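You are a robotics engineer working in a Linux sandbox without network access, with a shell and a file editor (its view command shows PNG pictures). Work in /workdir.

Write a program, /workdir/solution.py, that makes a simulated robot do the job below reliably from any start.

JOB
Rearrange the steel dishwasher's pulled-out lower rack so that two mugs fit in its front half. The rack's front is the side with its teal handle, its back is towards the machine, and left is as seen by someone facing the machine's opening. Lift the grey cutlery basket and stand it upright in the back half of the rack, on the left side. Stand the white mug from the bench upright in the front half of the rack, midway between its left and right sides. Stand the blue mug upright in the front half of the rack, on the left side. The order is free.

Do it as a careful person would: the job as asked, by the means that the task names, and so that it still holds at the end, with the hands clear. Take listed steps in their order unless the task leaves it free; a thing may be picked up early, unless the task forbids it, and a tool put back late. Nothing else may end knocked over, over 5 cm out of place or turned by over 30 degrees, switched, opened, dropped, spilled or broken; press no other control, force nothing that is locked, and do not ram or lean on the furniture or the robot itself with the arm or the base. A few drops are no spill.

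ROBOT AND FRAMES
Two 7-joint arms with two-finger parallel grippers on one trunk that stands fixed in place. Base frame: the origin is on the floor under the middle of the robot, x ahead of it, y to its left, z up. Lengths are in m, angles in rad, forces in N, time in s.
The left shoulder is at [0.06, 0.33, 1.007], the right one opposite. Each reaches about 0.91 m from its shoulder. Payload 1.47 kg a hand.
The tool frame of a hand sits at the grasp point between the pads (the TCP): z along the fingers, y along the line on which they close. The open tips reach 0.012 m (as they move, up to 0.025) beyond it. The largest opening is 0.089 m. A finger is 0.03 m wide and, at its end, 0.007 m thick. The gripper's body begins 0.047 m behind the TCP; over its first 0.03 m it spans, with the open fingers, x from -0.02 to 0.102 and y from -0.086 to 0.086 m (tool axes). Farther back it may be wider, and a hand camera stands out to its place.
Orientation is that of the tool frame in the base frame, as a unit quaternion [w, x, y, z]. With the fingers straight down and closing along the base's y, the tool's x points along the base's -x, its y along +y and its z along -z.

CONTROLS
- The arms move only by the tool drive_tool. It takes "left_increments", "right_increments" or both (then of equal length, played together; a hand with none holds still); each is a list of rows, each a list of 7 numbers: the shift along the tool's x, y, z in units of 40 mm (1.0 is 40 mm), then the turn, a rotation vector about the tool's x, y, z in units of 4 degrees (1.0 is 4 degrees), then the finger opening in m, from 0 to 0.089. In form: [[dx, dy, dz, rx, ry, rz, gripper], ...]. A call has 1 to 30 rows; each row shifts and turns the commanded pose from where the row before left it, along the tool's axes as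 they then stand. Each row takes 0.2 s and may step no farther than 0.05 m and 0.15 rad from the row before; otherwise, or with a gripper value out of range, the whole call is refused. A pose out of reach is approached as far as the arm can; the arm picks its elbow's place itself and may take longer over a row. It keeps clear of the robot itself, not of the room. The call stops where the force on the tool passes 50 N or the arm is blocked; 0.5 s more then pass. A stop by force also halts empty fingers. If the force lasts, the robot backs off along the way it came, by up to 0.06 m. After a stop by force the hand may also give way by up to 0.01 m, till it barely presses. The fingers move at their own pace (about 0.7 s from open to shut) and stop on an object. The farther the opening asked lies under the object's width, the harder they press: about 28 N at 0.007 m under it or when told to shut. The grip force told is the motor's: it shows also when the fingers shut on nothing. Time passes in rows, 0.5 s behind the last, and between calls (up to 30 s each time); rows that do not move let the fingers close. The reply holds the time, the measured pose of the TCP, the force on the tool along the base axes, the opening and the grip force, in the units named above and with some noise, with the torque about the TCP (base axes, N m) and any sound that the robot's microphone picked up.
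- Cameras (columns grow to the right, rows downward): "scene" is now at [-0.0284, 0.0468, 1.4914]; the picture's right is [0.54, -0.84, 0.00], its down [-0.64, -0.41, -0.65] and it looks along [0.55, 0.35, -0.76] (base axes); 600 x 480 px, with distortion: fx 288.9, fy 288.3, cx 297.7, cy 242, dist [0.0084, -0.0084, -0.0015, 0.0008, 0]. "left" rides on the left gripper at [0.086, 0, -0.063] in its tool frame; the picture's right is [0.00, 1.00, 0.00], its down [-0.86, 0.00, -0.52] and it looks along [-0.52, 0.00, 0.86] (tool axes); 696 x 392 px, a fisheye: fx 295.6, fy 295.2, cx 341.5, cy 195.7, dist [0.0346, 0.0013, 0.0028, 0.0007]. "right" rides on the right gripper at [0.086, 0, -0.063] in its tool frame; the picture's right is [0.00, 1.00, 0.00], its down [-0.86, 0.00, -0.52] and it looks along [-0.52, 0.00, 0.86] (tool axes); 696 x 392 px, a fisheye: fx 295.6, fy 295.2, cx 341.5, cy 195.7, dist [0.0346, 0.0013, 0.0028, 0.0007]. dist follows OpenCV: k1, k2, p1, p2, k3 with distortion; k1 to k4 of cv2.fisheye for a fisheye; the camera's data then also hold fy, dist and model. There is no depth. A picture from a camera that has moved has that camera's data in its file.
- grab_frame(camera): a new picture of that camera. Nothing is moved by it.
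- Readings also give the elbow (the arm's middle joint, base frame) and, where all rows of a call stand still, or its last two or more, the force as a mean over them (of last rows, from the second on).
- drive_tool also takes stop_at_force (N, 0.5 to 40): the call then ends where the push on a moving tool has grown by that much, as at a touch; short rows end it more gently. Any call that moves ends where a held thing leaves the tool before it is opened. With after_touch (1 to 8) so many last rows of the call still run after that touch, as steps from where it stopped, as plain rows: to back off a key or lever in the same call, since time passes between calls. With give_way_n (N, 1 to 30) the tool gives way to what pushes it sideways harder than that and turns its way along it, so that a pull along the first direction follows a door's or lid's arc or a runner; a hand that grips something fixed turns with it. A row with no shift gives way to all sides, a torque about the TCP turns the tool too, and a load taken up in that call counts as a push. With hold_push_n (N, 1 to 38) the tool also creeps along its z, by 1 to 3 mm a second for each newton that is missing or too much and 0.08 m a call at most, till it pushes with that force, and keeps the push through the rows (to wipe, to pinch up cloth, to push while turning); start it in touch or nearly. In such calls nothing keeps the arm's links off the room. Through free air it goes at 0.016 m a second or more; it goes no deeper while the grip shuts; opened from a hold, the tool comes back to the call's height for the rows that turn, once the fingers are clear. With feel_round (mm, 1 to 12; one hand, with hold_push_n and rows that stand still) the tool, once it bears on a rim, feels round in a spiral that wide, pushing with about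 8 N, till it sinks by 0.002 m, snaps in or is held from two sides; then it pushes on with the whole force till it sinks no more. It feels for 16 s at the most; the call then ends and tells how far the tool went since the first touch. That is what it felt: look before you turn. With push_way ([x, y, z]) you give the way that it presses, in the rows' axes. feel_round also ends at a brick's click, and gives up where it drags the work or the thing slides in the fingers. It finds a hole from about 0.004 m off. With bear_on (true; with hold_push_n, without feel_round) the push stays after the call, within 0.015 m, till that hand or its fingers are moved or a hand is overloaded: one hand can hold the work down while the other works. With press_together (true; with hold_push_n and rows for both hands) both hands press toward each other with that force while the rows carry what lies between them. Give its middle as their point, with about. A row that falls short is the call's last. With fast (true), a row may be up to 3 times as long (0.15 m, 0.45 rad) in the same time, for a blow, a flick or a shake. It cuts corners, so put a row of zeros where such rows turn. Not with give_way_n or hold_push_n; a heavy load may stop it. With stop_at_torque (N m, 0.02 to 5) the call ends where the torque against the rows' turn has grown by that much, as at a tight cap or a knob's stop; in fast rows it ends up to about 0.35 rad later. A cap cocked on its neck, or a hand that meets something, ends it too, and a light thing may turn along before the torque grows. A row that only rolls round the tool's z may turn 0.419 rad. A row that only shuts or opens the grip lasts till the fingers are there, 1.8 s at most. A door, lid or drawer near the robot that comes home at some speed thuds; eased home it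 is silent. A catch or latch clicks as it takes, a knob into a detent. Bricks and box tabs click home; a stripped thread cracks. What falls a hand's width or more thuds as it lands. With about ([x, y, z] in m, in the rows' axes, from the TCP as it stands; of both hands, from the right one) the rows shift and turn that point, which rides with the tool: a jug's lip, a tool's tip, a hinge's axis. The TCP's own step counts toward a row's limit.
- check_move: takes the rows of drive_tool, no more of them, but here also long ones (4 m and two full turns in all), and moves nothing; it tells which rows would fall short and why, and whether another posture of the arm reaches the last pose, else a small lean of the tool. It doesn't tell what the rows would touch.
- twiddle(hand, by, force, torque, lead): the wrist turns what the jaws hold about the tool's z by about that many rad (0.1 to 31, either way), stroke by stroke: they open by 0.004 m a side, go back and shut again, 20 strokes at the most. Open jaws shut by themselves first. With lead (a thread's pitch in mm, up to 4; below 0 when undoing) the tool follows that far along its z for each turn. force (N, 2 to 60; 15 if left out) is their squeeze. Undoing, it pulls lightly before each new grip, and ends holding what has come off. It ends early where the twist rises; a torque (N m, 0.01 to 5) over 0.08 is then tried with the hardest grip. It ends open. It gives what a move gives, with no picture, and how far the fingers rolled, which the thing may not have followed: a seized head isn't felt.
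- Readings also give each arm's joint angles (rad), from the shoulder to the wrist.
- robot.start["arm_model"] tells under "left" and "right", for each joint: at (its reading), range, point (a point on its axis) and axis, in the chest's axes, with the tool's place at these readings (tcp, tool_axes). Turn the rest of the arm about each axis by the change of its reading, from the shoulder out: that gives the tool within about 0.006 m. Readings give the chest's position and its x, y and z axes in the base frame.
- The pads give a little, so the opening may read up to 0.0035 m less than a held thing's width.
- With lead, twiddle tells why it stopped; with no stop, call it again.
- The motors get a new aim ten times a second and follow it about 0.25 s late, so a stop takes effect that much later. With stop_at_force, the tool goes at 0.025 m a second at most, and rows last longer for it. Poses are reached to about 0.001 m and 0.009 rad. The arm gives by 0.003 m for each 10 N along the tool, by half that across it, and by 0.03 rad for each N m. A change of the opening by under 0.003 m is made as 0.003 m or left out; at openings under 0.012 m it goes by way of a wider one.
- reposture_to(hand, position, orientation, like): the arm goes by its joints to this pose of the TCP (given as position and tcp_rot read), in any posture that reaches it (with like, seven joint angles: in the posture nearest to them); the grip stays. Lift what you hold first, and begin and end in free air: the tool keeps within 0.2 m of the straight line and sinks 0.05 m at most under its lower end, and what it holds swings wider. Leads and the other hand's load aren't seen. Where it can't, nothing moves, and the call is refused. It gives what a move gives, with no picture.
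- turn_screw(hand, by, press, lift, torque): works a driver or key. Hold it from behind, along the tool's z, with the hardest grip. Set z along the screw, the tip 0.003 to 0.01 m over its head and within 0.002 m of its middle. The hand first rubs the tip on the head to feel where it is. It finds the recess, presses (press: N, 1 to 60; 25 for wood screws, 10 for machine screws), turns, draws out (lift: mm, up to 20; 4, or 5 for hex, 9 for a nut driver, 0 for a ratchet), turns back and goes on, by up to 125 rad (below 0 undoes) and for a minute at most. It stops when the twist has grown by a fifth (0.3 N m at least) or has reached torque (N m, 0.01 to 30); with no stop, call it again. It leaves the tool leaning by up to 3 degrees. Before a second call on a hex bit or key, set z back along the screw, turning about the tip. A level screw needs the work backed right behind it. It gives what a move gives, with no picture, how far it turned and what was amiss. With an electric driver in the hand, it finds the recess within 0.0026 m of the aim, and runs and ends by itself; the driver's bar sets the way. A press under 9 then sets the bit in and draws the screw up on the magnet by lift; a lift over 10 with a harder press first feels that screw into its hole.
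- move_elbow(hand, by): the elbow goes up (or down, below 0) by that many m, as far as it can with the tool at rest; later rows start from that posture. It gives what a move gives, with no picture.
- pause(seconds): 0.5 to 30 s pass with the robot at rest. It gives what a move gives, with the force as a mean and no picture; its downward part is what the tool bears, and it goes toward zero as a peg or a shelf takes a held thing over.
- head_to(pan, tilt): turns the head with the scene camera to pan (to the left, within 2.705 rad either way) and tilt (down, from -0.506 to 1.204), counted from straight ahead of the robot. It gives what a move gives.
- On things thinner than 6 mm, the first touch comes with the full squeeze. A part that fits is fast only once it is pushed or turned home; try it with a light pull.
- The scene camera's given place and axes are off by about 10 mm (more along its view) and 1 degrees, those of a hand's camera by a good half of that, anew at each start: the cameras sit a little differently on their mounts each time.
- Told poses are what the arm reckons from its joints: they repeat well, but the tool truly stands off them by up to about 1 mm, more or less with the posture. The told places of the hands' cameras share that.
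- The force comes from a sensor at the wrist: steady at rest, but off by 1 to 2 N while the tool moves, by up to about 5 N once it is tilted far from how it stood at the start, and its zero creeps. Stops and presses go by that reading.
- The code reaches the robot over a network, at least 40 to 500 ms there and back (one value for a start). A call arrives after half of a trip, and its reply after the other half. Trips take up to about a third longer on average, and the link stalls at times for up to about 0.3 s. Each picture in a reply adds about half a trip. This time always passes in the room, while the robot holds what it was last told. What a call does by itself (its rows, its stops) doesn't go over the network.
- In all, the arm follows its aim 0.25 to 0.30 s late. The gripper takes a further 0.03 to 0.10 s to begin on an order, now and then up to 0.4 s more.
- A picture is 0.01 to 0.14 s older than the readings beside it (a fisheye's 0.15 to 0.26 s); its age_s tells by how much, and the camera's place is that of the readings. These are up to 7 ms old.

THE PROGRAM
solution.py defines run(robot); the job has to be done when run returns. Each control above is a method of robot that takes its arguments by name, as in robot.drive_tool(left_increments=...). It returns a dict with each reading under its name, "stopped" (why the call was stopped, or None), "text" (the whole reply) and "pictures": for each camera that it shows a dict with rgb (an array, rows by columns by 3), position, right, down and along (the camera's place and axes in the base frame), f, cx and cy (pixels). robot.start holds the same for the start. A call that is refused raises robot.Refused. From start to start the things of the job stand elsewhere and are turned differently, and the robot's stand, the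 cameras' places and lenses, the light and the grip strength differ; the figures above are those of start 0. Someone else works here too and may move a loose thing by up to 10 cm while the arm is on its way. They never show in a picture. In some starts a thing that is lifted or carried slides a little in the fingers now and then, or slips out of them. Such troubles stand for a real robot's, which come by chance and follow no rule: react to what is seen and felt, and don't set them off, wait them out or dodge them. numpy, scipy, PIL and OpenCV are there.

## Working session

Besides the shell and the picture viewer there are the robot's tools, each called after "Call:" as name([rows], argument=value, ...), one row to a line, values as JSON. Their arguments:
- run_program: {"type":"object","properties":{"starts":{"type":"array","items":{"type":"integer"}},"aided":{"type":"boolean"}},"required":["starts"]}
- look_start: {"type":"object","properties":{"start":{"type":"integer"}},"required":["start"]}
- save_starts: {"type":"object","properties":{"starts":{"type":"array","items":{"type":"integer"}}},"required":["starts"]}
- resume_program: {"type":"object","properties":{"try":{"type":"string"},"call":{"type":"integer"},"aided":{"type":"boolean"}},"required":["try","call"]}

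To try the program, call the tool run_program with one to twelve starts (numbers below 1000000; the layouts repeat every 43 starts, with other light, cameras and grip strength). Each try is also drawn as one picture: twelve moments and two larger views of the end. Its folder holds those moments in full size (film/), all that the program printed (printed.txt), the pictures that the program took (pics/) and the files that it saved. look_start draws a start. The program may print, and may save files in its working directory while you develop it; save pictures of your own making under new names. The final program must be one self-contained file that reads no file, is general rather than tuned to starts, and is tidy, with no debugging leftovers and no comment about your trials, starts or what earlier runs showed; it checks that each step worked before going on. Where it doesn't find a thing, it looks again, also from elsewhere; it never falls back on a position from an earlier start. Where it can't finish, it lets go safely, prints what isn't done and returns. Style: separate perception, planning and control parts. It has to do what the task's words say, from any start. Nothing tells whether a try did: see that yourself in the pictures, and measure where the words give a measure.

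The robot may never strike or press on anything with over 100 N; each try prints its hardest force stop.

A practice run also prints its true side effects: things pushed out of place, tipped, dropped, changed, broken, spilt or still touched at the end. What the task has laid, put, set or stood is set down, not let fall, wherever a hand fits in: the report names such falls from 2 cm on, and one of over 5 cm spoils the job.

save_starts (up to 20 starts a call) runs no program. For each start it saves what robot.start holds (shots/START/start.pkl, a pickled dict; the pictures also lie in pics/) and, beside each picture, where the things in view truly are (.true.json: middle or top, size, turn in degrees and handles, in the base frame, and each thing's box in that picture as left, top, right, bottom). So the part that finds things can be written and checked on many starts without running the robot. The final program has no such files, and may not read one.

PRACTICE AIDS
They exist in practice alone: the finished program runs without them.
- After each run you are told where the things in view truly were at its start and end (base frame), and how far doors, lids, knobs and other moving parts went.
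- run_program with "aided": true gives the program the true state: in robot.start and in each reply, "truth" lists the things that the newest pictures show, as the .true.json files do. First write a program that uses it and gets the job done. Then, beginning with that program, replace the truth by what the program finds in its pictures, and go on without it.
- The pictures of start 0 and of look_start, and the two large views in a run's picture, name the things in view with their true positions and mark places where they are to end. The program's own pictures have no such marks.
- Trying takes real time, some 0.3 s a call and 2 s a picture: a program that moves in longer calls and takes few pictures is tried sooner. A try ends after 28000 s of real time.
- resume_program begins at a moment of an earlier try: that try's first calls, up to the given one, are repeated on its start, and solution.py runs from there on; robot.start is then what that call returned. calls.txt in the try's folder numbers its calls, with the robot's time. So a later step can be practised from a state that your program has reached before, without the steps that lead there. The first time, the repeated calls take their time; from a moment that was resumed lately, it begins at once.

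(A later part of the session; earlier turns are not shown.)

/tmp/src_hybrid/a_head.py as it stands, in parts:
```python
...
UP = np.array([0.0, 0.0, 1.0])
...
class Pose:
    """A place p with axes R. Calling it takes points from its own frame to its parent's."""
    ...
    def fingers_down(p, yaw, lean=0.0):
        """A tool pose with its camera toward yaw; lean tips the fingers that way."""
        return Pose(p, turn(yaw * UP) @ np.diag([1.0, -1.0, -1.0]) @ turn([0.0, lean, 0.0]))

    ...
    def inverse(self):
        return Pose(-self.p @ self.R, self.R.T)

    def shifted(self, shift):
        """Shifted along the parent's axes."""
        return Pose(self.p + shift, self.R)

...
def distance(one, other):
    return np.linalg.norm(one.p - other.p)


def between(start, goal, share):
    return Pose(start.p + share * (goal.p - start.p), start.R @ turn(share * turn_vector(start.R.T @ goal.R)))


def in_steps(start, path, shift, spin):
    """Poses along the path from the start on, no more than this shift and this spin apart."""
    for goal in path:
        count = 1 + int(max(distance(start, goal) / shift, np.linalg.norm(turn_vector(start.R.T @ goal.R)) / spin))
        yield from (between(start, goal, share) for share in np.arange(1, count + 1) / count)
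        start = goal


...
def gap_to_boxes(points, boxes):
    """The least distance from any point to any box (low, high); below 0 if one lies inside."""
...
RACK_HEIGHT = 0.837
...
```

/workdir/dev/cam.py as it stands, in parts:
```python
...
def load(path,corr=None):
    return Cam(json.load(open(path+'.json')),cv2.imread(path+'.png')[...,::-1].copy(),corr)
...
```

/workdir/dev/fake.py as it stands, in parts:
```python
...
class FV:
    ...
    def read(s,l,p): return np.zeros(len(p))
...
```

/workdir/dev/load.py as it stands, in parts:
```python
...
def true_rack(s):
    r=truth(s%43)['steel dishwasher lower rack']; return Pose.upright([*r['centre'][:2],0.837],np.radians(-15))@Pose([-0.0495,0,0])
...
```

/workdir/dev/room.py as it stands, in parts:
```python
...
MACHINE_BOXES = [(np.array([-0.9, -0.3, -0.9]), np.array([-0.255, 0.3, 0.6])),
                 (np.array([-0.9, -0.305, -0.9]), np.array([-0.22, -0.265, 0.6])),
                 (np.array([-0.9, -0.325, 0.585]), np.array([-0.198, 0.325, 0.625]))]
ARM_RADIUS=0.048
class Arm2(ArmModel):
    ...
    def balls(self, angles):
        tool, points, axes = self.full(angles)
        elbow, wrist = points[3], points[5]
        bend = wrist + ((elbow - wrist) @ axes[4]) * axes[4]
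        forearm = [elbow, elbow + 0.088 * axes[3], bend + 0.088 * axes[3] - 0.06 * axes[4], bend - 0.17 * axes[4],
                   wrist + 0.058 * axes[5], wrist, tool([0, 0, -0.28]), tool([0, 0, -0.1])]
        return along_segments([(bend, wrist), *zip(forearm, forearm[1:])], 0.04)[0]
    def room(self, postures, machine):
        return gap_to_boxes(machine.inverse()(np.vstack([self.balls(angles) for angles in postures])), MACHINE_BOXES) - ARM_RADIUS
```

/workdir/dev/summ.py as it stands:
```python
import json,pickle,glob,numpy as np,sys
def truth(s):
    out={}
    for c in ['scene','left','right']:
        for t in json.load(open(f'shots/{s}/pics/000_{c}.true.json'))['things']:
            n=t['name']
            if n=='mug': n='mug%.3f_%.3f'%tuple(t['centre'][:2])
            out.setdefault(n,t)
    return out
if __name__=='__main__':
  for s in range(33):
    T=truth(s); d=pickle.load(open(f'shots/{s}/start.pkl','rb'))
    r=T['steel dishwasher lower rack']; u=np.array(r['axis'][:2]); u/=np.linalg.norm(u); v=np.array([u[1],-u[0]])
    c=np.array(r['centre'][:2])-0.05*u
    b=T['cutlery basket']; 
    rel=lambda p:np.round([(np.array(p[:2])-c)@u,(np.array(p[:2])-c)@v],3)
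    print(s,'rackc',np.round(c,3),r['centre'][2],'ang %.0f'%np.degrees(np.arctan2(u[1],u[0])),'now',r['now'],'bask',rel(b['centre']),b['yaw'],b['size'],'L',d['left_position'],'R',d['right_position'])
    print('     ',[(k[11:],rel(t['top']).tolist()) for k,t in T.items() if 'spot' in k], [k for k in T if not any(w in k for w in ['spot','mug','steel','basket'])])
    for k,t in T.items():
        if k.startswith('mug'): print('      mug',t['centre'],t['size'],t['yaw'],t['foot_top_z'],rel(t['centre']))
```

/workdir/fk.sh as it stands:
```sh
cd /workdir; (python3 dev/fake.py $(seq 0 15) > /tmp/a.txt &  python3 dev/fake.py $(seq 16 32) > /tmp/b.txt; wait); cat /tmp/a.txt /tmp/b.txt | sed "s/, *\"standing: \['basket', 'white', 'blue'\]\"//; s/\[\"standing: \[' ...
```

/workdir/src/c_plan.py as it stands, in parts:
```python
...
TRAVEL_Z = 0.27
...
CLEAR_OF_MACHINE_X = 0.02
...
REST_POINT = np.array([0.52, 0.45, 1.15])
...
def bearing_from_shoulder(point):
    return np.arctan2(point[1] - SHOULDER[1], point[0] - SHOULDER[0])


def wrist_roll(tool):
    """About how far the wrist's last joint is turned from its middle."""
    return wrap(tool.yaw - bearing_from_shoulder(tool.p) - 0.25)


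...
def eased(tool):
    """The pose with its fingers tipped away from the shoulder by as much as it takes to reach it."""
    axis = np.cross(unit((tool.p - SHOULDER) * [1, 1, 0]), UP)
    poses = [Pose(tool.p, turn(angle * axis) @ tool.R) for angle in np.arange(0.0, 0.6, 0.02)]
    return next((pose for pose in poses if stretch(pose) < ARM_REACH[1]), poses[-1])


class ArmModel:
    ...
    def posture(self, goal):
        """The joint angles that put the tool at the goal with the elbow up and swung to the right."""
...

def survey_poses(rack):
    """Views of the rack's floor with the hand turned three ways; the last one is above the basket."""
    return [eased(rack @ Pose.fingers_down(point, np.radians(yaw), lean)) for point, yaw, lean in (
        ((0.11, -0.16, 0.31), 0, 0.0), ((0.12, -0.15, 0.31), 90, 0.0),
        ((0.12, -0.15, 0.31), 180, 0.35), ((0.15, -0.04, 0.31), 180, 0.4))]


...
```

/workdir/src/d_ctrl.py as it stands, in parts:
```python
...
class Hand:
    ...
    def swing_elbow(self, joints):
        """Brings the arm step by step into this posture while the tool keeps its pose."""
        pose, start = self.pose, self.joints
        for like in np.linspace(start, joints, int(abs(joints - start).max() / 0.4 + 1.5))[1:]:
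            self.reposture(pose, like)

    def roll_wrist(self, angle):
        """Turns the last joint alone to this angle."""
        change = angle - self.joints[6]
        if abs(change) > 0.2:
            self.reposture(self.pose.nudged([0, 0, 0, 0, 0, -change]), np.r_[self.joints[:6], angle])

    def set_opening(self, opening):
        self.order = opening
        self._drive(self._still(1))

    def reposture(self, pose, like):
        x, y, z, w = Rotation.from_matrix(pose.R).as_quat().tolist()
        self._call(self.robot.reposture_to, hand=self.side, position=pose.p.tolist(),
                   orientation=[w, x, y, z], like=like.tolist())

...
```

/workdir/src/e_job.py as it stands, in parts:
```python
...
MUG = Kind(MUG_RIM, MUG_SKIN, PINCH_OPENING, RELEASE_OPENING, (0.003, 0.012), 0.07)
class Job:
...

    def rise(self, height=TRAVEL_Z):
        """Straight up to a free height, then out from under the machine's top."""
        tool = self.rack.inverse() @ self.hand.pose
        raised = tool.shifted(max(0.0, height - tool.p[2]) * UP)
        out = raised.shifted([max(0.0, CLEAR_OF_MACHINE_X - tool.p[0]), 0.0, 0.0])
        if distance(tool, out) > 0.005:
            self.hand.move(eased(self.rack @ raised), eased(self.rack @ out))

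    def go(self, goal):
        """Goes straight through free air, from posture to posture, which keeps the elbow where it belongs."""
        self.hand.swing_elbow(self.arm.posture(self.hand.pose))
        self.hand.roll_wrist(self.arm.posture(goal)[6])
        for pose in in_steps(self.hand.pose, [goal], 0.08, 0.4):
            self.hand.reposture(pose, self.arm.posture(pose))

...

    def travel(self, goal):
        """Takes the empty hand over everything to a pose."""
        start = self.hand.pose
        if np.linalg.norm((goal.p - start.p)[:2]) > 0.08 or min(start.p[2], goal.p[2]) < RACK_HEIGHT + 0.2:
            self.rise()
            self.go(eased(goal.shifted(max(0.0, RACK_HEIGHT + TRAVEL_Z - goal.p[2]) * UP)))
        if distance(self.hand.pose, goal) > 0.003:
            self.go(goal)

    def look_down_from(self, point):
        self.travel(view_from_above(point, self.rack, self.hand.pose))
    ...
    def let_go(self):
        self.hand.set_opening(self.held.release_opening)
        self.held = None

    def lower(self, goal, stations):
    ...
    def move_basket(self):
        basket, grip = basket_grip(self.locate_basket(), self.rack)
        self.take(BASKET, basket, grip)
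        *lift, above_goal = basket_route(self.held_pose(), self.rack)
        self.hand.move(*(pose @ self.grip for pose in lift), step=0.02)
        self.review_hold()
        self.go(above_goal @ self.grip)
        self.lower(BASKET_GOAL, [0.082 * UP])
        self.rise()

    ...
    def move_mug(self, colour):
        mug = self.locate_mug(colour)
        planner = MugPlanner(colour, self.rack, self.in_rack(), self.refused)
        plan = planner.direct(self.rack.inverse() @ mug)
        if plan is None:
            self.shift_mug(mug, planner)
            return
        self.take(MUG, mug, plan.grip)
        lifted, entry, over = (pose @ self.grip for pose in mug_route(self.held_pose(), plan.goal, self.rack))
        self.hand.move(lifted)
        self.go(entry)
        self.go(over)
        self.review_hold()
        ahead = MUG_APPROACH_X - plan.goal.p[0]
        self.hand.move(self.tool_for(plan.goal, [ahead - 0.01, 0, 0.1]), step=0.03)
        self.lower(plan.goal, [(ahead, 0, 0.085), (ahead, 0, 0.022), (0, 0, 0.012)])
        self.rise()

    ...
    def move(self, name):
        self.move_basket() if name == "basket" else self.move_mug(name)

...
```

```bash
cd /workdir && python3 - <<'EOF'
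p='src/e_job.py'; s=open(p).read()
old=s[s.index('    def rise('):s.index('    def travel(')]
new='''    def go(self, *path):
        """Goes through free air in short, straight legs, and after each swings the elbow back to where it belongs."""
        for pose in in_steps(self.hand.pose, path, 0.08, 0.5):
            self.hand.move(pose)
            self.hand.swing_elbow(self.arm.posture(pose))

    def roll_and_go(self, goal):
        self.hand.roll_wrist(self.arm.posture(goal)[6])
        self.go(goal)

    def way_up(self):
        """Straight up to a free height, then out from under the machine's top."""
        tool = self.rack.inverse() @ self.hand.pose
        raised = tool.shifted(max(0.0, TRAVEL_Z - tool.p[2]) * UP)
        out = raised.shifted([max(0.0, CLEAR_OF_MACHINE_X - tool.p[0]), 0.0, 0.0])
        return [eased(self.rack @ pose) for before, pose in ((tool, raised), (raised, out)) if distance(before, pose) > 0.005]

    def rise(self):
        self.go(*self.way_up())

    def rest(self):
        """Takes the empty hand up and clear of everything."""
        rest = Pose.fingers_down(REST_POINT, bearing_from_shoulder(REST_POINT) + wrist_roll(self.hand.pose))
        self.hand.move(*self.way_up(), rest)
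        self.hand.swing_elbow(self.arm.posture(rest))

'''
s=s.replace(old,new)
s=s.replace("self.go(eased(goal.shifted(max(0.0, RACK_HEIGHT + TRAVEL_Z","self.roll_and_go(eased(goal.shifted(max(0.0, RACK_HEIGHT + TRAVEL_Z")
s=s.replace("            self.go(goal)\n\n    def look_down","            self.roll_and_go(goal)\n\n    def look_down")
s=s.replace('''        self.hand.move(lifted)
        self.go(entry)
''','''        self.go(lifted)
        self.roll_and_go(entry)
''')
open(p,'w').write(s)
EOF
time bash fk.sh | cut -c1-220
```

```text
0 start 0.002 esc 0.015 rep 49 dev 0.022 tilt 0.02 sink 0.011 miss 0.000 neck 0.21 lim 0.40 [(-0.013, 'roll_and_go<travel<check_basket<check'), (-0.007, 'reposture<swing_elbow<roll_and_go<travel')] ['DBG aside [0. 0. 0.]
1 start -0.009 esc 0.014 rep 34 dev 0.014 tilt 0.02 sink 0.004 miss 0.000 neck 0.16 lim 0.21 [(0.045, 'move_mug'), (0.048, 'reposture<swing_elbow<move_mug')] ok
2 start 0.067 esc 0.056 rep 39 dev 0.014 tilt 0.02 sink 0.006 miss 0.000 neck 0.14 lim 0.25 [(0.046, 'move_mug'), (0.049, 'move_basket')] ok
3 start 0.032 esc 0.052 rep 35 dev 0.013 tilt 0.02 sink 0.008 miss 0.000 neck 0.19 lim 0.46 [(0.051, 'reposture<swing_elbow<move_basket'), (0.054, 'feel<lower<move_basket')] ok
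4 start 0.027 esc 0.024 rep 32 dev 0.014 tilt 0.02 sink 0.003 miss 0.000 neck 0.19 lim 0.26 [(0.044, 'move_mug'), (0.048, 'reposture<swing_elbow<move_mug')] ok
5 start 0.031 esc 0.025 rep 32 dev 0.014 tilt 0.02 sink 0.003 miss 0.000 neck 0.20 lim 0.25 [(0.045, 'move_mug'), (0.049, 'reposture<swing_elbow<move_mug')] ok
6 start 0.026 esc 0.023 rep 32 dev 0.014 tilt 0.02 sink 0.003 miss 0.000 neck 0.19 lim 0.22 [(0.045, 'move_mug'), (0.048, 'reposture<swing_elbow<move_mug')] ok
7 start 0.030 esc 0.059 rep 34 dev 0.018 tilt 0.03 sink 0.008 miss 0.000 neck 0.20 lim 0.55 [(0.058, 'move_basket'), (0.061, 'feel<lower<move_basket')] ok
8 start -0.009 esc 0.024 rep 43 dev 0.018 tilt 0.02 sink 0.003 miss 0.000 neck 0.20 lim 0.15 [(0.043, 'roll_and_go<travel<find_rack'), (0.051, 'reposture<swing_elbow<roll_and_go<travel')] ok
9 start 0.002 esc 0.021 rep 34 dev 0.014 tilt 0.02 sink 0.003 miss 0.000 neck 0.20 lim 0.23 [(0.045, 'move_mug'), (0.049, 'reposture<swing_elbow<move_mug')] ok
10 start 0.094 esc 0.069 rep 36 dev 0.025 tilt 0.01 sink 0.008 miss 0.000 neck 0.21 lim 0.36 [(-0.012, 'roll_and_go<travel<check_basket<check'), (-0.007, 'reposture<swing_elbow<roll_and_go<travel')] ok
11 start -0.006 esc 0.015 rep 31 dev 0.014 tilt 0.02 sink 0.004 miss 0.000 neck 0.21 lim 0.24 [(0.046, 'move_mug'), (0.049, 'move_basket')] ok
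12 start 0.009 esc 0.035 rep 37 dev 0.028 tilt 0.08 sink 0.028 miss 0.000 neck 0.18 lim 0.42 [(0.051, 'reposture<swing_elbow<move_basket'), (0.054, 'feel<lower<move_basket')] ok
13 start -0.016 esc 0.011 rep 28 dev 0.014 tilt 0.02 sink 0.003 miss 0.000 neck 0.20 lim 0.21 [(0.045, 'move_mug'), (0.048, 'reposture<swing_elbow<move_mug')] ok
14 start -0.006 esc 0.021 rep 41 dev 0.015 tilt 0.02 sink 0.003 miss 0.000 neck 0.20 lim 0.09 [(0.043, 'roll_and_go<travel<find_rack'), (0.051, 'reposture<swing_elbow<roll_and_go<travel')] ok
15 start 0.059 esc 0.045 rep 29 dev 0.014 tilt 0.02 sink 0.003 miss 0.000 neck 0.18 lim 0.26 [(0.044, 'move_mug'), (0.048, 'reposture<swing_elbow<move_mug')] ok
16 start 0.006 esc 0.024 rep 31 dev 0.014 tilt 0.02 sink 0.003 miss 0.000 neck 0.19 lim 0.26 [(0.044, 'move_mug'), (0.048, 'reposture<swing_elbow<move_mug')] ok
17 start -0.010 esc -0.002 rep 42 dev 0.027 tilt 0.02 sink 0.026 miss 0.000 neck 0.21 lim 0.46 [(-0.011, 'roll_and_go<travel<check_basket<check'), (-0.008, 'reposture<swing_elbow<roll_and_go<travel')] ['DBG aside [0. 0. 
18 start 0.117 esc 0.056 rep 34 dev 0.015 tilt 0.02 sink 0.005 miss 0.000 neck 0.21 lim 0.23 [(0.044, 'move_mug'), (0.047, 'reposture<swing_elbow<move_mug')] ok
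19 start 0.046 esc 0.070 rep 39 dev 0.015 tilt 0.02 sink 0.000 miss 0.000 neck 0.18 lim -0.03 [(0.09, 'move_basket'), (0.092, 'feel<lower<move_basket')] ok
20 start -0.012 esc 0.013 rep 33 dev 0.014 tilt 0.02 sink 0.004 miss 0.000 neck 0.20 lim 0.25 [(0.046, 'move_mug'), (0.049, 'move_basket')] ok
21 start 0.003 esc 0.031 rep 34 dev 0.015 tilt 0.05 sink 0.014 miss 0.000 neck 0.19 lim 0.47 [(0.051, 'reposture<swing_elbow<move_basket'), (0.054, 'feel<lower<move_basket')] ok
22 start -0.013 esc -0.005 rep 36 dev 0.017 tilt 0.01 sink 0.008 miss 0.000 neck 0.21 lim 0.16 [(-0.013, 'roll_and_go<travel<check_basket<check'), (-0.007, 'reposture<swing_elbow<roll_and_go<travel')] ok
23 start -0.012 esc 0.012 rep 36 dev 0.014 tilt 0.02 sink 0.003 miss 0.000 neck 0.19 lim 0.16 [(0.044, 'move_mug'), (0.048, 'reposture<swing_elbow<move_mug')] ok
24 start 0.030 esc 0.030 rep 36 dev 0.018 tilt 0.02 sink 0.008 miss 0.000 neck 0.20 lim 0.43 [(0.058, 'move_basket'), (0.061, 'feel<lower<move_basket')] ok
25 start -0.004 esc 0.016 rep 33 dev 0.014 tilt 0.02 sink 0.003 miss 0.000 neck 0.17 lim 0.26 [(0.045, 'move_mug'), (0.048, 'reposture<swing_elbow<move_mug')] ok
26 start -0.018 esc 0.009 rep 41 dev 0.015 tilt 0.02 sink 0.005 miss 0.000 neck 0.20 lim 0.25 [(0.043, 'move_mug'), (0.045, 'reposture<swing_elbow<move_mug')] ok
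27 start -0.016 esc 0.010 rep 30 dev 0.014 tilt 0.02 sink 0.003 miss 0.000 neck 0.20 lim 0.26 [(0.045, 'move_mug'), (0.048, 'reposture<swing_elbow<move_mug')] ok
28 start 0.030 esc 0.024 rep 35 dev 0.014 tilt 0.02 sink 0.004 miss 0.000 neck 0.16 lim 0.25 [(0.045, 'move_mug'), (0.049, 'move_basket')] ok
29 start -0.012 esc 0.012 rep 46 dev 0.013 tilt 0.02 sink 0.060 miss 0.000 neck 0.20 lim 0.15 [(-0.007, 'reposture<swing_elbow<rise<travel'), (-0.006, 'rise<look<inspect_mug')] ['DBG aside [0. 0. 0.] -30.00000000000001 -
30 start -0.003 esc 0.019 rep 36 dev 0.010 tilt 0.02 sink 0.006 miss 0.000 neck 0.19 lim 0.40 [(-0.021, 'roll_and_go<travel<check_basket<check'), (-0.015, 'reposture<swing_elbow<roll_and_go<travel')] ok
31 start 0.042 esc 0.066 rep 47 dev 0.015 tilt 0.02 sink 0.003 miss 0.000 neck 0.07 lim -0.12 [(0.083, 'move_basket'), (0.085, 'feel<lower<move_basket')] ok
32 start -0.012 esc 0.009 rep 37 dev 0.021 tilt 0.01 sink 0.008 miss 0.000 neck 0.21 lim 0.47 [(-0.01, 'roll_and_go<travel<check_basket<check'), (-0.009, 'reposture<swing_elbow<roll_and_go<travel')] ok
real	1m34.486s
user	2m58.209s
sys	0m0.394s
```

```bash
cd /workdir && python3 - <<'EOF'
p='src/e_job.py'; s=open(p).read()
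old=s[s.index('    def go('):s.index('    def travel(')]
new='''    def go(self, *path):
        """Goes straight through free air from posture to posture, which keeps the elbow where it belongs."""
        self.hand.swing_elbow(self.arm.posture(self.hand.pose))
        for goal in path:
            for pose, joints in self.arm.stations(self.hand.pose, goal):
                self.hand.reposture(pose, joints)

    def roll_and_go(self, *path):
        self.hand.roll_wrist(self.arm.posture(path[0])[6])
        self.go(*path)

    def way_up(self):
        """Straight up to a free height, then out from under the machine's top."""
        tool = self.rack.inverse() @ self.hand.pose
        raised = tool.shifted(max(0.0, TRAVEL_Z - tool.p[2]) * UP)
        out = raised.shifted([max(0.0, CLEAR_OF_MACHINE_X - tool.p[0]), 0.0, 0.0])
        return [eased(self.rack @ pose) for before, pose in ((tool, raised), (raised, out)) if distance(before, pose) > 0.005]

    def rise(self):
        self.go(*self.way_up())

    def withdraw(self, height):
        """Exactly straight up from among the things."""
        self.hand.move(self.hand.pose.shifted(height * UP), step=0.025)

    def rest(self):
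        """Takes the empty hand up and clear of everything."""
        rest = Pose.fingers_down(REST_POINT, bearing_from_shoulder(REST_POINT) + wrist_roll(self.hand.pose))
        self.hand.move(*self.way_up(), rest)
        self.hand.swing_elbow(self.arm.posture(rest))

'''
s=s.replace(old,new)
s=s.replace('''        self.go(lifted)
        self.roll_and_go(entry)
        self.go(over)
''','''        self.withdraw(MUG.hover)
        self.go(lifted)
        self.roll_and_go(entry, over)
''')
s=s.replace('''        self.hand.set_opening(self.held.release_opening)
        self.held = None
''','''        kind, self.held = self.held, None
        self.hand.set_opening(kind.release_opening)
        self.withdraw(kind.hover)
''')
s=s.replace("[0.082 * UP])\n        self.rise()","[0.082 * UP])").replace("(0, 0, 0.012)])\n        self.rise()","(0, 0, 0.012)])")
open(p,'w').write(s)
p='src/c_plan.py'; s=open(p).read()
s=s.replace('''

def survey_poses''','''
    def stations(self, start, goal, halvings=4):
        """Poses and postures on the straight way, so close that the tool hardly leaves it between them."""
        joints = self.posture(goal)
        if halvings == 0 or abs(joints - self.posture(start))[:6].max() < 0.36:
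            return [(goal, joints)]
        middle = between(start, goal, 0.5)
        return self.stations(start, middle, halvings - 1) + self.stations(middle, goal, halvings - 1)


def survey_poses''')
open(p,'w').write(s)
EOF
time bash fk.sh | cut -c1-220
```

```text
0 start 0.002 esc 0.015 rep 137 dev 0.009 tilt 0.01 sink 0.011 miss 0.000 neck 0.21 lim 0.42 [(0.042, 'reposture<move_basket'), (0.045, 'feel<lower<move_basket')] ['DBG aside [0. 0. 0.] -60.00000000000001 -0.020943951023
1 start -0.009 esc 0.014 rep 110 dev 0.006 tilt 0.01 sink 0.001 miss 0.000 neck 0.17 lim 0.33 [(0.046, 'reposture<move_basket'), (0.049, 'feel<lower<move_basket')] ok
2 start 0.067 esc 0.056 rep 116 dev 0.018 tilt 0.01 sink 0.001 miss 0.000 neck 0.16 lim 0.32 [(0.046, 'reposture<move_basket'), (0.049, 'feel<lower<move_basket')] ok
3 start 0.032 esc 0.052 rep 103 dev 0.016 tilt 0.01 sink 0.007 miss 0.000 neck 0.20 lim 0.38 [(0.051, 'reposture<move_basket'), (0.054, 'feel<lower<move_basket')] ok
4 start 0.027 esc 0.024 rep 105 dev 0.017 tilt 0.01 sink 0.001 miss 0.000 neck 0.19 lim 0.33 [(0.046, 'reposture<move_basket'), (0.049, 'feel<lower<move_basket')] ok
5 start 0.031 esc 0.025 rep 109 dev 0.005 tilt 0.01 sink 0.001 miss 0.000 neck 0.21 lim 0.27 [(0.046, 'reposture<move_basket'), (0.049, 'feel<lower<move_basket')] ok
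6 start 0.026 esc 0.023 rep 108 dev 0.006 tilt 0.01 sink 0.001 miss 0.000 neck 0.21 lim 0.33 [(0.046, 'reposture<move_basket'), (0.049, 'feel<lower<move_basket')] ok
7 start 0.030 esc 0.059 rep 111 dev 0.012 tilt 0.01 sink 0.005 miss 0.000 neck 0.20 lim 0.59 [(0.054, 'reposture<move_basket'), (0.058, 'feel<lower<move_basket')] ok
8 start -0.009 esc 0.024 rep 107 dev 0.018 tilt 0.02 sink 0.001 miss 0.000 neck 0.21 lim 0.22 [(0.061, 'reposture<move_basket'), (0.064, 'feel<lower<move_basket')] ok
9 start 0.002 esc 0.021 rep 106 dev 0.006 tilt 0.01 sink 0.001 miss 0.000 neck 0.20 lim 0.32 [(0.046, 'reposture<move_basket'), (0.049, 'feel<lower<move_basket')] ok
10 start 0.094 esc 0.069 rep 107 dev 0.009 tilt 0.01 sink 0.004 miss 0.000 neck 0.21 lim 0.36 [(0.042, 'reposture<move_basket'), (0.045, 'feel<lower<move_basket')] ok
11 start -0.006 esc 0.015 rep 105 dev 0.006 tilt 0.01 sink 0.001 miss 0.000 neck 0.21 lim 0.32 [(0.046, 'reposture<move_basket'), (0.049, 'feel<lower<move_basket')] ok
12 start 0.009 esc 0.035 rep 104 dev 0.016 tilt 0.01 sink 0.007 miss 0.000 neck 0.19 lim 0.38 [(0.051, 'reposture<move_basket'), (0.054, 'feel<lower<move_basket')] ok
13 start -0.016 esc 0.011 rep 107 dev 0.006 tilt 0.01 sink 0.001 miss 0.000 neck 0.20 lim 0.28 [(0.046, 'reposture<move_basket'), (0.049, 'feel<lower<move_basket')] ok
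14 start -0.006 esc 0.021 rep 106 dev 0.006 tilt 0.01 sink 0.001 miss 0.000 neck 0.23 lim 0.08 [(0.061, 'reposture<move_basket'), (0.064, 'feel<lower<move_basket')] ok
15 start 0.059 esc 0.045 rep 102 dev 0.015 tilt 0.01 sink 0.001 miss 0.000 neck 0.20 lim 0.33 [(0.046, 'reposture<move_basket'), (0.049, 'feel<lower<move_basket')] ok
16 start 0.006 esc 0.024 rep 104 dev 0.010 tilt 0.01 sink 0.004 miss 0.000 neck 0.20 lim 0.33 [(0.046, 'reposture<move_basket'), (0.049, 'feel<lower<move_basket')] ok
17 start -0.010 esc -0.002 rep 130 dev 0.009 tilt 0.01 sink 0.021 miss 0.000 neck 0.22 lim 0.56 [(0.042, 'reposture<move_basket'), (0.045, 'feel<lower<move_basket')] ['DBG aside [0. 0. 0.] -60.00000000000001 -0.020943951
18 start 0.117 esc 0.056 rep 113 dev 0.006 tilt 0.01 sink 0.002 miss 0.000 neck 0.21 lim 0.29 [(0.046, 'reposture<move_basket'), (0.049, 'feel<lower<move_basket')] ok
19 start 0.046 esc 0.070 rep 102 dev 0.008 tilt 0.01 sink 0.002 miss 0.000 neck 0.18 lim 0.05 [(0.085, 'reposture<move_basket'), (0.088, 'feel<lower<move_basket')] ok
20 start -0.012 esc 0.013 rep 108 dev 0.008 tilt 0.01 sink 0.001 miss 0.000 neck 0.20 lim 0.32 [(0.046, 'reposture<move_basket'), (0.049, 'feel<lower<move_basket')] ok
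21 start 0.003 esc 0.031 rep 103 dev 0.016 tilt 0.01 sink 0.007 miss 0.000 neck 0.20 lim 0.38 [(0.051, 'reposture<move_basket'), (0.054, 'feel<lower<move_basket')] ok
22 start -0.013 esc -0.005 rep 106 dev 0.010 tilt 0.01 sink 0.003 miss 0.000 neck 0.22 lim 0.38 [(0.042, 'reposture<move_basket'), (0.045, 'feel<lower<move_basket')] ok
23 start -0.012 esc 0.012 rep 110 dev 0.006 tilt 0.01 sink 0.001 miss 0.000 neck 0.19 lim 0.22 [(0.046, 'reposture<move_basket'), (0.049, 'feel<lower<move_basket')] ok
24 start 0.030 esc 0.030 rep 113 dev 0.020 tilt 0.01 sink 0.005 miss 0.000 neck 0.21 lim 0.46 [(0.054, 'reposture<move_basket'), (0.057, 'feel<lower<move_basket')] ok
25 start -0.004 esc 0.016 rep 107 dev 0.015 tilt 0.01 sink 0.001 miss 0.000 neck 0.20 lim 0.33 [(0.046, 'reposture<move_basket'), (0.049, 'feel<lower<move_basket')] ok
26 start -0.018 esc 0.009 rep 115 dev 0.006 tilt 0.01 sink 0.002 miss 0.000 neck 0.21 lim 0.33 [(0.046, 'reposture<move_basket'), (0.049, 'feel<lower<move_basket')] ok
27 start -0.016 esc 0.010 rep 108 dev 0.007 tilt 0.01 sink 0.001 miss 0.000 neck 0.20 lim 0.33 [(0.046, 'reposture<move_basket'), (0.049, 'feel<lower<move_basket')] ok
28 start 0.030 esc 0.024 rep 111 dev 0.007 tilt 0.01 sink 0.001 miss 0.000 neck 0.18 lim 0.33 [(0.046, 'reposture<move_basket'), (0.049, 'feel<lower<move_basket')] ok
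29 start -0.012 esc 0.012 rep 134 dev 0.007 tilt 0.01 sink 0.056 miss 0.000 neck 0.21 lim 0.13 [(-0.004, 'reposture<swing_elbow<rise<travel'), (-0.004, 'withdraw<let_go<let_go<lower')] ['DBG aside [0. 0. 0.] -30.00000000
30 start -0.003 esc 0.019 rep 106 dev 0.015 tilt 0.01 sink 0.006 miss 0.000 neck 0.20 lim 0.43 [(0.029, 'reposture<swing_elbow<rest<find_rack'), (0.036, 'reposture<swing_elbow<rest<find_rack')] ok
31 start 0.042 esc 0.066 rep 116 dev 0.141 tilt 0.11 sink 0.001 miss 0.000 neck 0.06 lim 0.04 [(0.085, 'reposture<move_basket'), (0.088, 'feel<lower<move_basket')] ok
32 start -0.012 esc 0.009 rep 102 dev 0.009 tilt 0.01 sink 0.003 miss 0.000 neck 0.22 lim 0.56 [(0.042, 'reposture<move_basket'), (0.045, 'feel<lower<move_basket')] ok
real	3m25.847s
user	6m27.935s
sys	0m0.403s
```

```bash
cd /workdir && (python3 dev/fake.py 31 | grep -v DBG | sed 's/<simulate//' | cut -c1-130 | grep -n "" | sed -n '62,112p' > /tmp/a.txt &  python3 dev/fake.py 29 | grep -v DBG | sed 's/<simulate//' | cut -c1-130 | grep -B10 -A8 'withdraw<let_go<let_go<lower' | sed -n '20,40p' > /tmp/b.txt; wait); cat /tmp/a.txt; echo; cat /tmp/b.txt
```

```text
62:0.164 0.16 reposture<move_mug [ 2.89  0.91 -2.88  2.86  0.22  1.18 -0.59]
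63:0.164 0.13 reposture<move_mug [ 2.89  0.93 -2.93  2.72  0.18  1.34 -0.58]
64:0.164 0.1 reposture<move_mug [ 2.87  0.92 -2.95  2.56  0.15  1.49 -0.58]
65:0.165 0.1 reposture<move_mug [ 2.86  0.9  -2.96  2.48  0.14  1.56 -0.58]
66:0.165 0.09 reposture<move_mug [ 2.86  0.89 -2.96  2.43  0.14  1.59 -0.58]
67:0.227 0.1 reposture<move_mug [ 0.61  1.81 -2.91  2.14  0.62  2.75 -2.42]
68:0.414 0.14 reposture<roll_wrist<roll_and_go<move_mug [ 0.61  1.81 -2.91  2.14  0.62  2.75  1.46]
69:0.414 0.11 reposture<swing_elbow<roll_and_go<move_mug [ 0.54  1.82 -2.94  2.13  0.58  2.78  1.38]
70:0.414 0.09 reposture<swing_elbow<roll_and_go<move_mug [ 0.5   1.82 -2.96  2.12  0.56  2.8   1.31]
71:0.414 0.09 reposture<swing_elbow<roll_and_go<move_mug [ 0.48  1.83 -2.97  2.11  0.54  2.81  1.28]
72:0.414 0.09 reposture<swing_elbow<roll_and_go<move_mug [ 0.48  1.83 -2.97  2.11  0.54  2.81  1.28]
73:0.414 0.09 reposture<swing_elbow<roll_and_go<move_mug [ 0.51  1.82 -2.96  2.12  0.56  2.8   1.32]
74:0.145 0.04 reposture<swing_elbow<roll_and_go<move_mug [ 2.94  0.87 -3.01  2.39  0.1   1.62 -2.93]
75:0.145 0.04 reposture<swing_elbow<roll_and_go<move_mug [ 2.92  0.87 -3.    2.39  0.11  1.62 -2.94]
76:0.15 0.05 reposture<swing_elbow<roll_and_go<move_mug [ 2.9   0.87 -2.99  2.39  0.12  1.62 -2.95]
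77:0.155 0.07 reposture<swing_elbow<roll_and_go<move_mug [ 2.88  0.88 -2.98  2.39  0.13  1.62 -2.97]
78:0.16 0.08 reposture<swing_elbow<roll_and_go<move_mug [ 2.86  0.88 -2.97  2.39  0.13  1.62 -2.98]
79:0.164 0.07 reposture<swing_elbow<roll_and_go<move_mug [ 2.85  0.88 -2.96  2.39  0.14  1.62 -2.98]
80:0.171 0.08 reposture<roll_and_go<move_mug [ 2.62  0.9  -2.97  2.4   0.13  1.64  2.83]
81:0.2 0.08 reposture<roll_and_go<move_mug [ 2.56  0.9  -2.97  2.4   0.13  1.64  2.71]
82:0.219 0.09 reposture<roll_and_go<move_mug [ 0.24  1.81 -2.91  2.15  0.6   2.74  0.73]
83:0.353 0.14 reposture<roll_and_go<move_mug [ 0.12  1.81 -2.91  2.14  0.62  2.75  0.51]
84:0.208 0.1 reposture<roll_and_go<move_mug [ 2.3   0.86 -2.96  2.38  0.14  1.62  2.23]
85:0.237 0.1 reposture<roll_and_go<move_mug [ 2.24  0.85 -2.95  2.37  0.14  1.61  2.11]
86:0.242 0.11 reposture<roll_and_go<move_mug [ 2.11  0.81 -2.93  2.35  0.15  1.59  1.89]
87:0.239 0.13 reposture<roll_and_go<move_mug [ 1.88  0.72 -2.87  2.3   0.18  1.55  1.46]
88:0.24 0.2 reposture<roll_and_go<move_mug [ 1.68  0.58 -2.75  2.19  0.21  1.5   1.38]
89:0.229 0.32 reposture<roll_and_go<move_mug [ 1.42  0.46 -2.56  2.07  0.25  1.47  1.32]
90:0.226 0.51 reposture<roll_and_go<move_mug [ 1.25  0.41 -2.42  2.    0.27  1.46  1.29]
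91:0.224 0.65 reposture<roll_and_go<move_mug [ 1.05  0.37 -2.25  1.92  0.29  1.46  1.26]
92:0.224 0.83 reposture<roll_and_go<move_mug [ 0.8   0.34 -2.04  1.84  0.31  1.47  1.24]
93:0.225 1.05 reposture<roll_and_go<move_mug [ 0.54  0.34 -1.8   1.75  0.33  1.48  1.22]
94:0.233 1.27 move_mug [ 0.52  0.37 -1.7   1.88  0.38  1.33  1.25]
95:0.248 1.08 feel<lower<move_mug [ 0.37  0.42 -1.47  2.08  0.48  1.07  1.19]
96:0.266 1.08 set_opening<let_go<let_go<lower [ 0.37  0.42 -1.47  2.08  0.48  1.07  1.19]
97:0.249 1.12 withdraw<let_go<let_go<lower [ 0.49  0.38 -1.64  1.95  0.4   1.24  1.25]
98:0.238 1.25 reposture<rise<travel<look_down_from [ 0.46  0.36 -1.7   1.63  0.35  1.56  1.28]
99:0.244 1.39 reposture<roll_and_go<travel<look_down_from [ 0.36  0.45 -1.39  1.42  0.04  1.59  1.45]
100:0.277 0.66 reposture<roll_wrist<roll_and_go<travel [ 0.36  0.45 -1.39  1.42  0.04  1.59  2.4 ]
101:0.266 0.66 reposture<roll_and_go<travel<look_down_from [ 0.66  0.38 -1.58  1.55 -0.03  1.56  2.39]
102:0.258 0.67 reposture<roll_and_go<travel<look_down_from [ 0.99  0.35 -1.82  1.66 -0.07  1.55  2.37]
103:0.251 0.69 reposture<roll_and_go<travel<look_down_from [ 1.32  0.35 -2.06  1.76 -0.11  1.56  2.36]
104:0.244 0.7 reposture<roll_and_go<travel<look_down_from [ 1.61  0.37 -2.26  1.84 -0.14  1.57  2.34]
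105:0.236 0.64 reposture<roll_and_go<travel<look_down_from [ 1.86  0.4  -2.41  1.91 -0.16  1.59  2.33]
106:0.228 0.53 reposture<roll_and_go<travel<look_down_from [ 2.07  0.44 -2.52  1.96 -0.17  1.62  2.33]
107:0.21 0.4 reposture<roll_and_go<travel<look_down_from [ 2.41  0.5  -2.65  2.03 -0.18  1.69  2.34]
108:0.191 0.35 reposture<roll_and_go<travel<look_down_from [ 2.68  0.53 -2.7   2.05 -0.17  1.76  2.36]
109:0.179 0.17 reposture<roll_and_go<travel<look_down_from [ 2.89  0.52 -2.69  2.04 -0.13  1.82  2.39]
110:0.183 0.07 reposture<roll_and_go<travel<look_down_from [ 2.99  0.41 -2.43  1.89 -0.01  1.87  2.4 ]
111:0.211 0.08 reposture<roll_and_go<travel<look_down_from [ 2.84  0.37 -2.23  1.82  0.01  1.84  2.36]
112:0.234 0.24 reposture<roll_and_go<travel<look_down_from [ 2.63  0.35 -1.99  1.75  0.02  1.82  2.31]

--
0.139 0.84 reposture<roll_and_go<travel<take [ 2.08  0.36 -2.21  1.83  0.1   1.62  0.5 ]
0.127 0.62 reposture<roll_and_go<travel<take [ 2.19  0.41 -2.43  1.93  0.26  1.53  0.49]
0.128 0.63 reposture<roll_and_go<travel<take [ 2.22  0.4  -2.37  2.26  0.29  1.19  0.48]
0.136 0.7 reposture<roll_and_go<travel<take [ 2.11  0.36 -2.22  2.38  0.34  1.01  0.46]
0.142 0.69 reposture<roll_and_go<travel<take [ 1.85  0.32 -1.91  2.46  0.41  0.83  0.42]
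0.12 0.64 feel<take<shift_mug<move_mug [ 1.21  0.22 -1.22  2.52  0.38  0.58  0.46]
0.147 0.64 set_opening<take<shift_mug<move_mug [ 1.21  0.22 -1.22  2.52  0.38  0.58  0.46]
0.054 0.58 shift_mug<move_mug [ 1.36 -0.12 -1.41  2.58 -0.21  0.59  0.39]
0.06 0.56 feel<lower<shift_mug<move_mug [ 1.72 -0.1  -1.77  2.59 -0.19  0.54  0.38]
0.066 0.57 set_opening<let_go<let_go<lower [ 1.74 -0.11 -1.79  2.59 -0.21  0.54  0.39]
-0.004 0.6 withdraw<let_go<let_go<lower [ 0.98 -0.29 -1.    2.52 -0.34  0.81  0.5 ]
-0.004 0.64 reposture<swing_elbow<rise<travel [ 1.18 -0.42 -1.19  2.51 -0.52  0.87  0.64]
0.019 0.64 reposture<swing_elbow<rise<travel [ 2.04  0.33 -2.07  2.52  0.39  0.82 -0.07]
0.142 0.64 reposture<swing_elbow<rise<travel [ 2.03  0.33 -2.06  2.52  0.4   0.82 -0.08]
0.138 0.65 reposture<rise<travel<look_down_from [ 2.26  0.39 -2.34  2.43  0.33  1.01 -0.03]
0.132 0.58 reposture<rise<travel<look_down_from [ 2.35  0.43 -2.48  2.31  0.28  1.19 -0.01]
0.122 0.52 reposture<rise<travel<look_down_from [ 2.32  0.44 -2.53  1.98  0.25  1.54 -0.01]
0.121 0.49 reposture<roll_and_go<travel<look_down_from [ 2.17  0.45 -2.56  2.    0.22  1.43 -0.03]
0.12 0.5 reposture<roll_and_go<travel<look_down_from [ 1.95  0.44 -2.51  1.98  0.23  1.32 -0.05]
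--
```

```bash
cd /workdir && cat > dev/t14.py <<'EOF'
exec(open('dev/load.py').read()); exec(open('dev/room.py').read())
def crit(M,q,rack):
    B=rack.inverse()(M.balls(q)); r=[(gap_to_boxes(B[i:i+1],[b])-ARM_RADIUS,i,k) for i in range(len(B)) for k,b in enumerate(MACHINE_BOXES)]
    return [(round(float(g),3),i,k,B[i].round(3).tolist()) for g,i,k in sorted(r)[:3]]
for n in (26,13,22,30,8):
    s=pickle.load(open(f'shots/{n}/start.pkl','rb')); M=Arm2(s); rack=true_rack(n); print(n,s['left_joint angles'],crit(M,np.array(s['left_joint angles']),rack))
s=pickle.load(open(f'shots/30/start.pkl','rb')); M=Arm2(s); rack=true_rack(30)
for q in ([-0.75,0,0.02,1.58,-0.14,1.66,1.77],[-0.95,-0.06,0.35,1.59,0.02,1.61,0.71],[-1.1,0,0,1.58,-0.14,1.66,1.77]): print(q,crit(M,np.array(q),rack))
print(rack.inverse()(M.balls(np.array([-0.75,0,0.02,1.58,-0.14,1.66,1.77]))).round(3))
EOF
python3 dev/t14.py; ls runs/012_start31 runs/012_start31/film; grep -h STOP runs/01[01]_start1/printed.txt | cut -c1-300
```

```text
26 [-1.532, -0.194, 0.237, 1.607, 0.045, 1.721, 1.848] [(-0.018, 26, 2, [-0.168, -0.149, 0.596]), (-0.018, 27, 2, [-0.168, -0.149, 0.596]), (-0.007, 25, 2, [-0.157, -0.183, 0.591])]
13 [-1.635, -0.216, 0.321, 1.663, 0.068, 1.682, 1.827] [(-0.016, 26, 2, [-0.166, -0.15, 0.582]), (-0.016, 27, 2, [-0.166, -0.15, 0.582]), (-0.004, 25, 2, [-0.154, -0.184, 0.578])]
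22 [-1.009, 0.169, -0.279, 1.382, 0.047, 1.595, 1.859] [(-0.013, 18, 1, [-0.189, -0.321, 0.533]), (-0.004, 17, 1, [-0.211, -0.348, 0.533]), (0.0, 26, 2, [-0.197, -0.094, 0.537])]
30 [-1.782, -0.284, 0.445, 1.89, 0.122, 1.511, 1.778] [(-0.003, 26, 0, [-0.21, -0.165, 0.52]), (-0.003, 27, 0, [-0.21, -0.165, 0.52]), (0.001, 24, 1, [-0.183, -0.232, 0.524])]
8 [-1.998, -0.588, 0.276, 1.972, 0.154, 1.738, 1.4] [(-0.009, 26, 2, [-0.16, -0.316, 0.574]), (-0.009, 27, 2, [-0.16, -0.316, 0.574]), (0.011, 31, 2, [-0.139, -0.223, 0.607])]
[-0.75, 0, 0.02, 1.58, -0.14, 1.66, 1.77] [(-0.001, 15, 1, [-0.192, -0.343, 0.54]), (-0.001, 16, 1, [-0.192, -0.343, 0.54]), (0.001, 15, 2, [-0.192, -0.343, 0.54])]
[-0.95, -0.06, 0.35, 1.59, 0.02, 1.61, 0.71] [(0.009, 15, 2, [-0.181, -0.363, 0.547]), (0.009, 16, 2, [-0.181, -0.363, 0.547]), (0.022, 15, 1, [-0.181, -0.363, 0.547])]
[-1.1, 0, 0, 1.58, -0.14, 1.66, 1.77] [(-0.018, 17, 1, [-0.216, -0.335, 0.54]), (-0.016, 18, 1, [-0.189, -0.312, 0.539]), (-0.001, 17, 2, [-0.216, -0.335, 0.54])]
[[-0.151 -0.442  0.54 ]
 [-0.131 -0.41   0.54 ]
 [-0.11  -0.378  0.54 ]
 [-0.089 -0.346  0.539]
 [-0.068 -0.314  0.539]
 [-0.047 -0.282  0.539]
 [-0.026 -0.25   0.538]
 [-0.006 -0.219  0.538]
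 [ 0.015 -0.187  0.538]
 [ 0.036 -0.155  0.537]
 [-0.152 -0.442  0.463]
 [-0.188 -0.418  0.463]
 [-0.225 -0.394  0.463]
 [-0.225 -0.394  0.463]
 [-0.209 -0.369  0.501]
 [-0.192 -0.343  0.54 ]
 [-0.192 -0.343  0.54 ]
 [-0.159 -0.332  0.54 ]
 [-0.125 -0.321  0.539]
 [-0.092 -0.31   0.539]
 [-0.058 -0.299  0.539]
 [-0.058 -0.299  0.539]
 [-0.049 -0.264  0.54 ]
 [-0.04  -0.229  0.541]
 [-0.031 -0.194  0.543]
 [-0.021 -0.159  0.544]
 [-0.012 -0.123  0.545]
 [-0.012 -0.123  0.545]
 [ 0.036 -0.155  0.537]
 [ 0.036 -0.155  0.537]
 [ 0.059 -0.123  0.55 ]
 [ 0.082 -0.091  0.562]
 [ 0.082 -0.091  0.562]
 [ 0.075 -0.091  0.518]
 [ 0.067 -0.091  0.474]
 [ 0.059 -0.092  0.429]
 [ 0.052 -0.092  0.385]]
runs/012_start31:
calls.txt
film
film.png
pics
printed.txt
solution.py

runs/012_start31/film:
00_0s.png
01_0s.png
02_6s.png
03_6s.png
04_12s.png
05_12s.png
06_17s.png
07_17s.png
08_22s.png
09_22s.png
10_24s.png
11_24s.png
STOP 67.5 stopped in row 30 (left hand): the arm was blocked (forearm on something outside); the commanded pose is now the measured one [ 0.204  -0.3581  0.2888] [0.305, -0.801, -0.356, 2.37, -0.059, 1.093, -0.422]
STOP 69.6 stopped in row 2 (left hand): the arm was blocked; the commanded pose is now the measured one [ 0.2007 -0.344   0.2838] [0.227, -0.771, -0.333, 2.361, -0.023, 1.103, -0.501]
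STOP 21.6 stopped in row 4 (left hand): the arm was blocked; the commanded pose is now the measured one [ 0.0958 -0.0505  0.2839] [-1.822, 0.281, 1.297, 1.45, -0.391, 1.726, 2.335]
```

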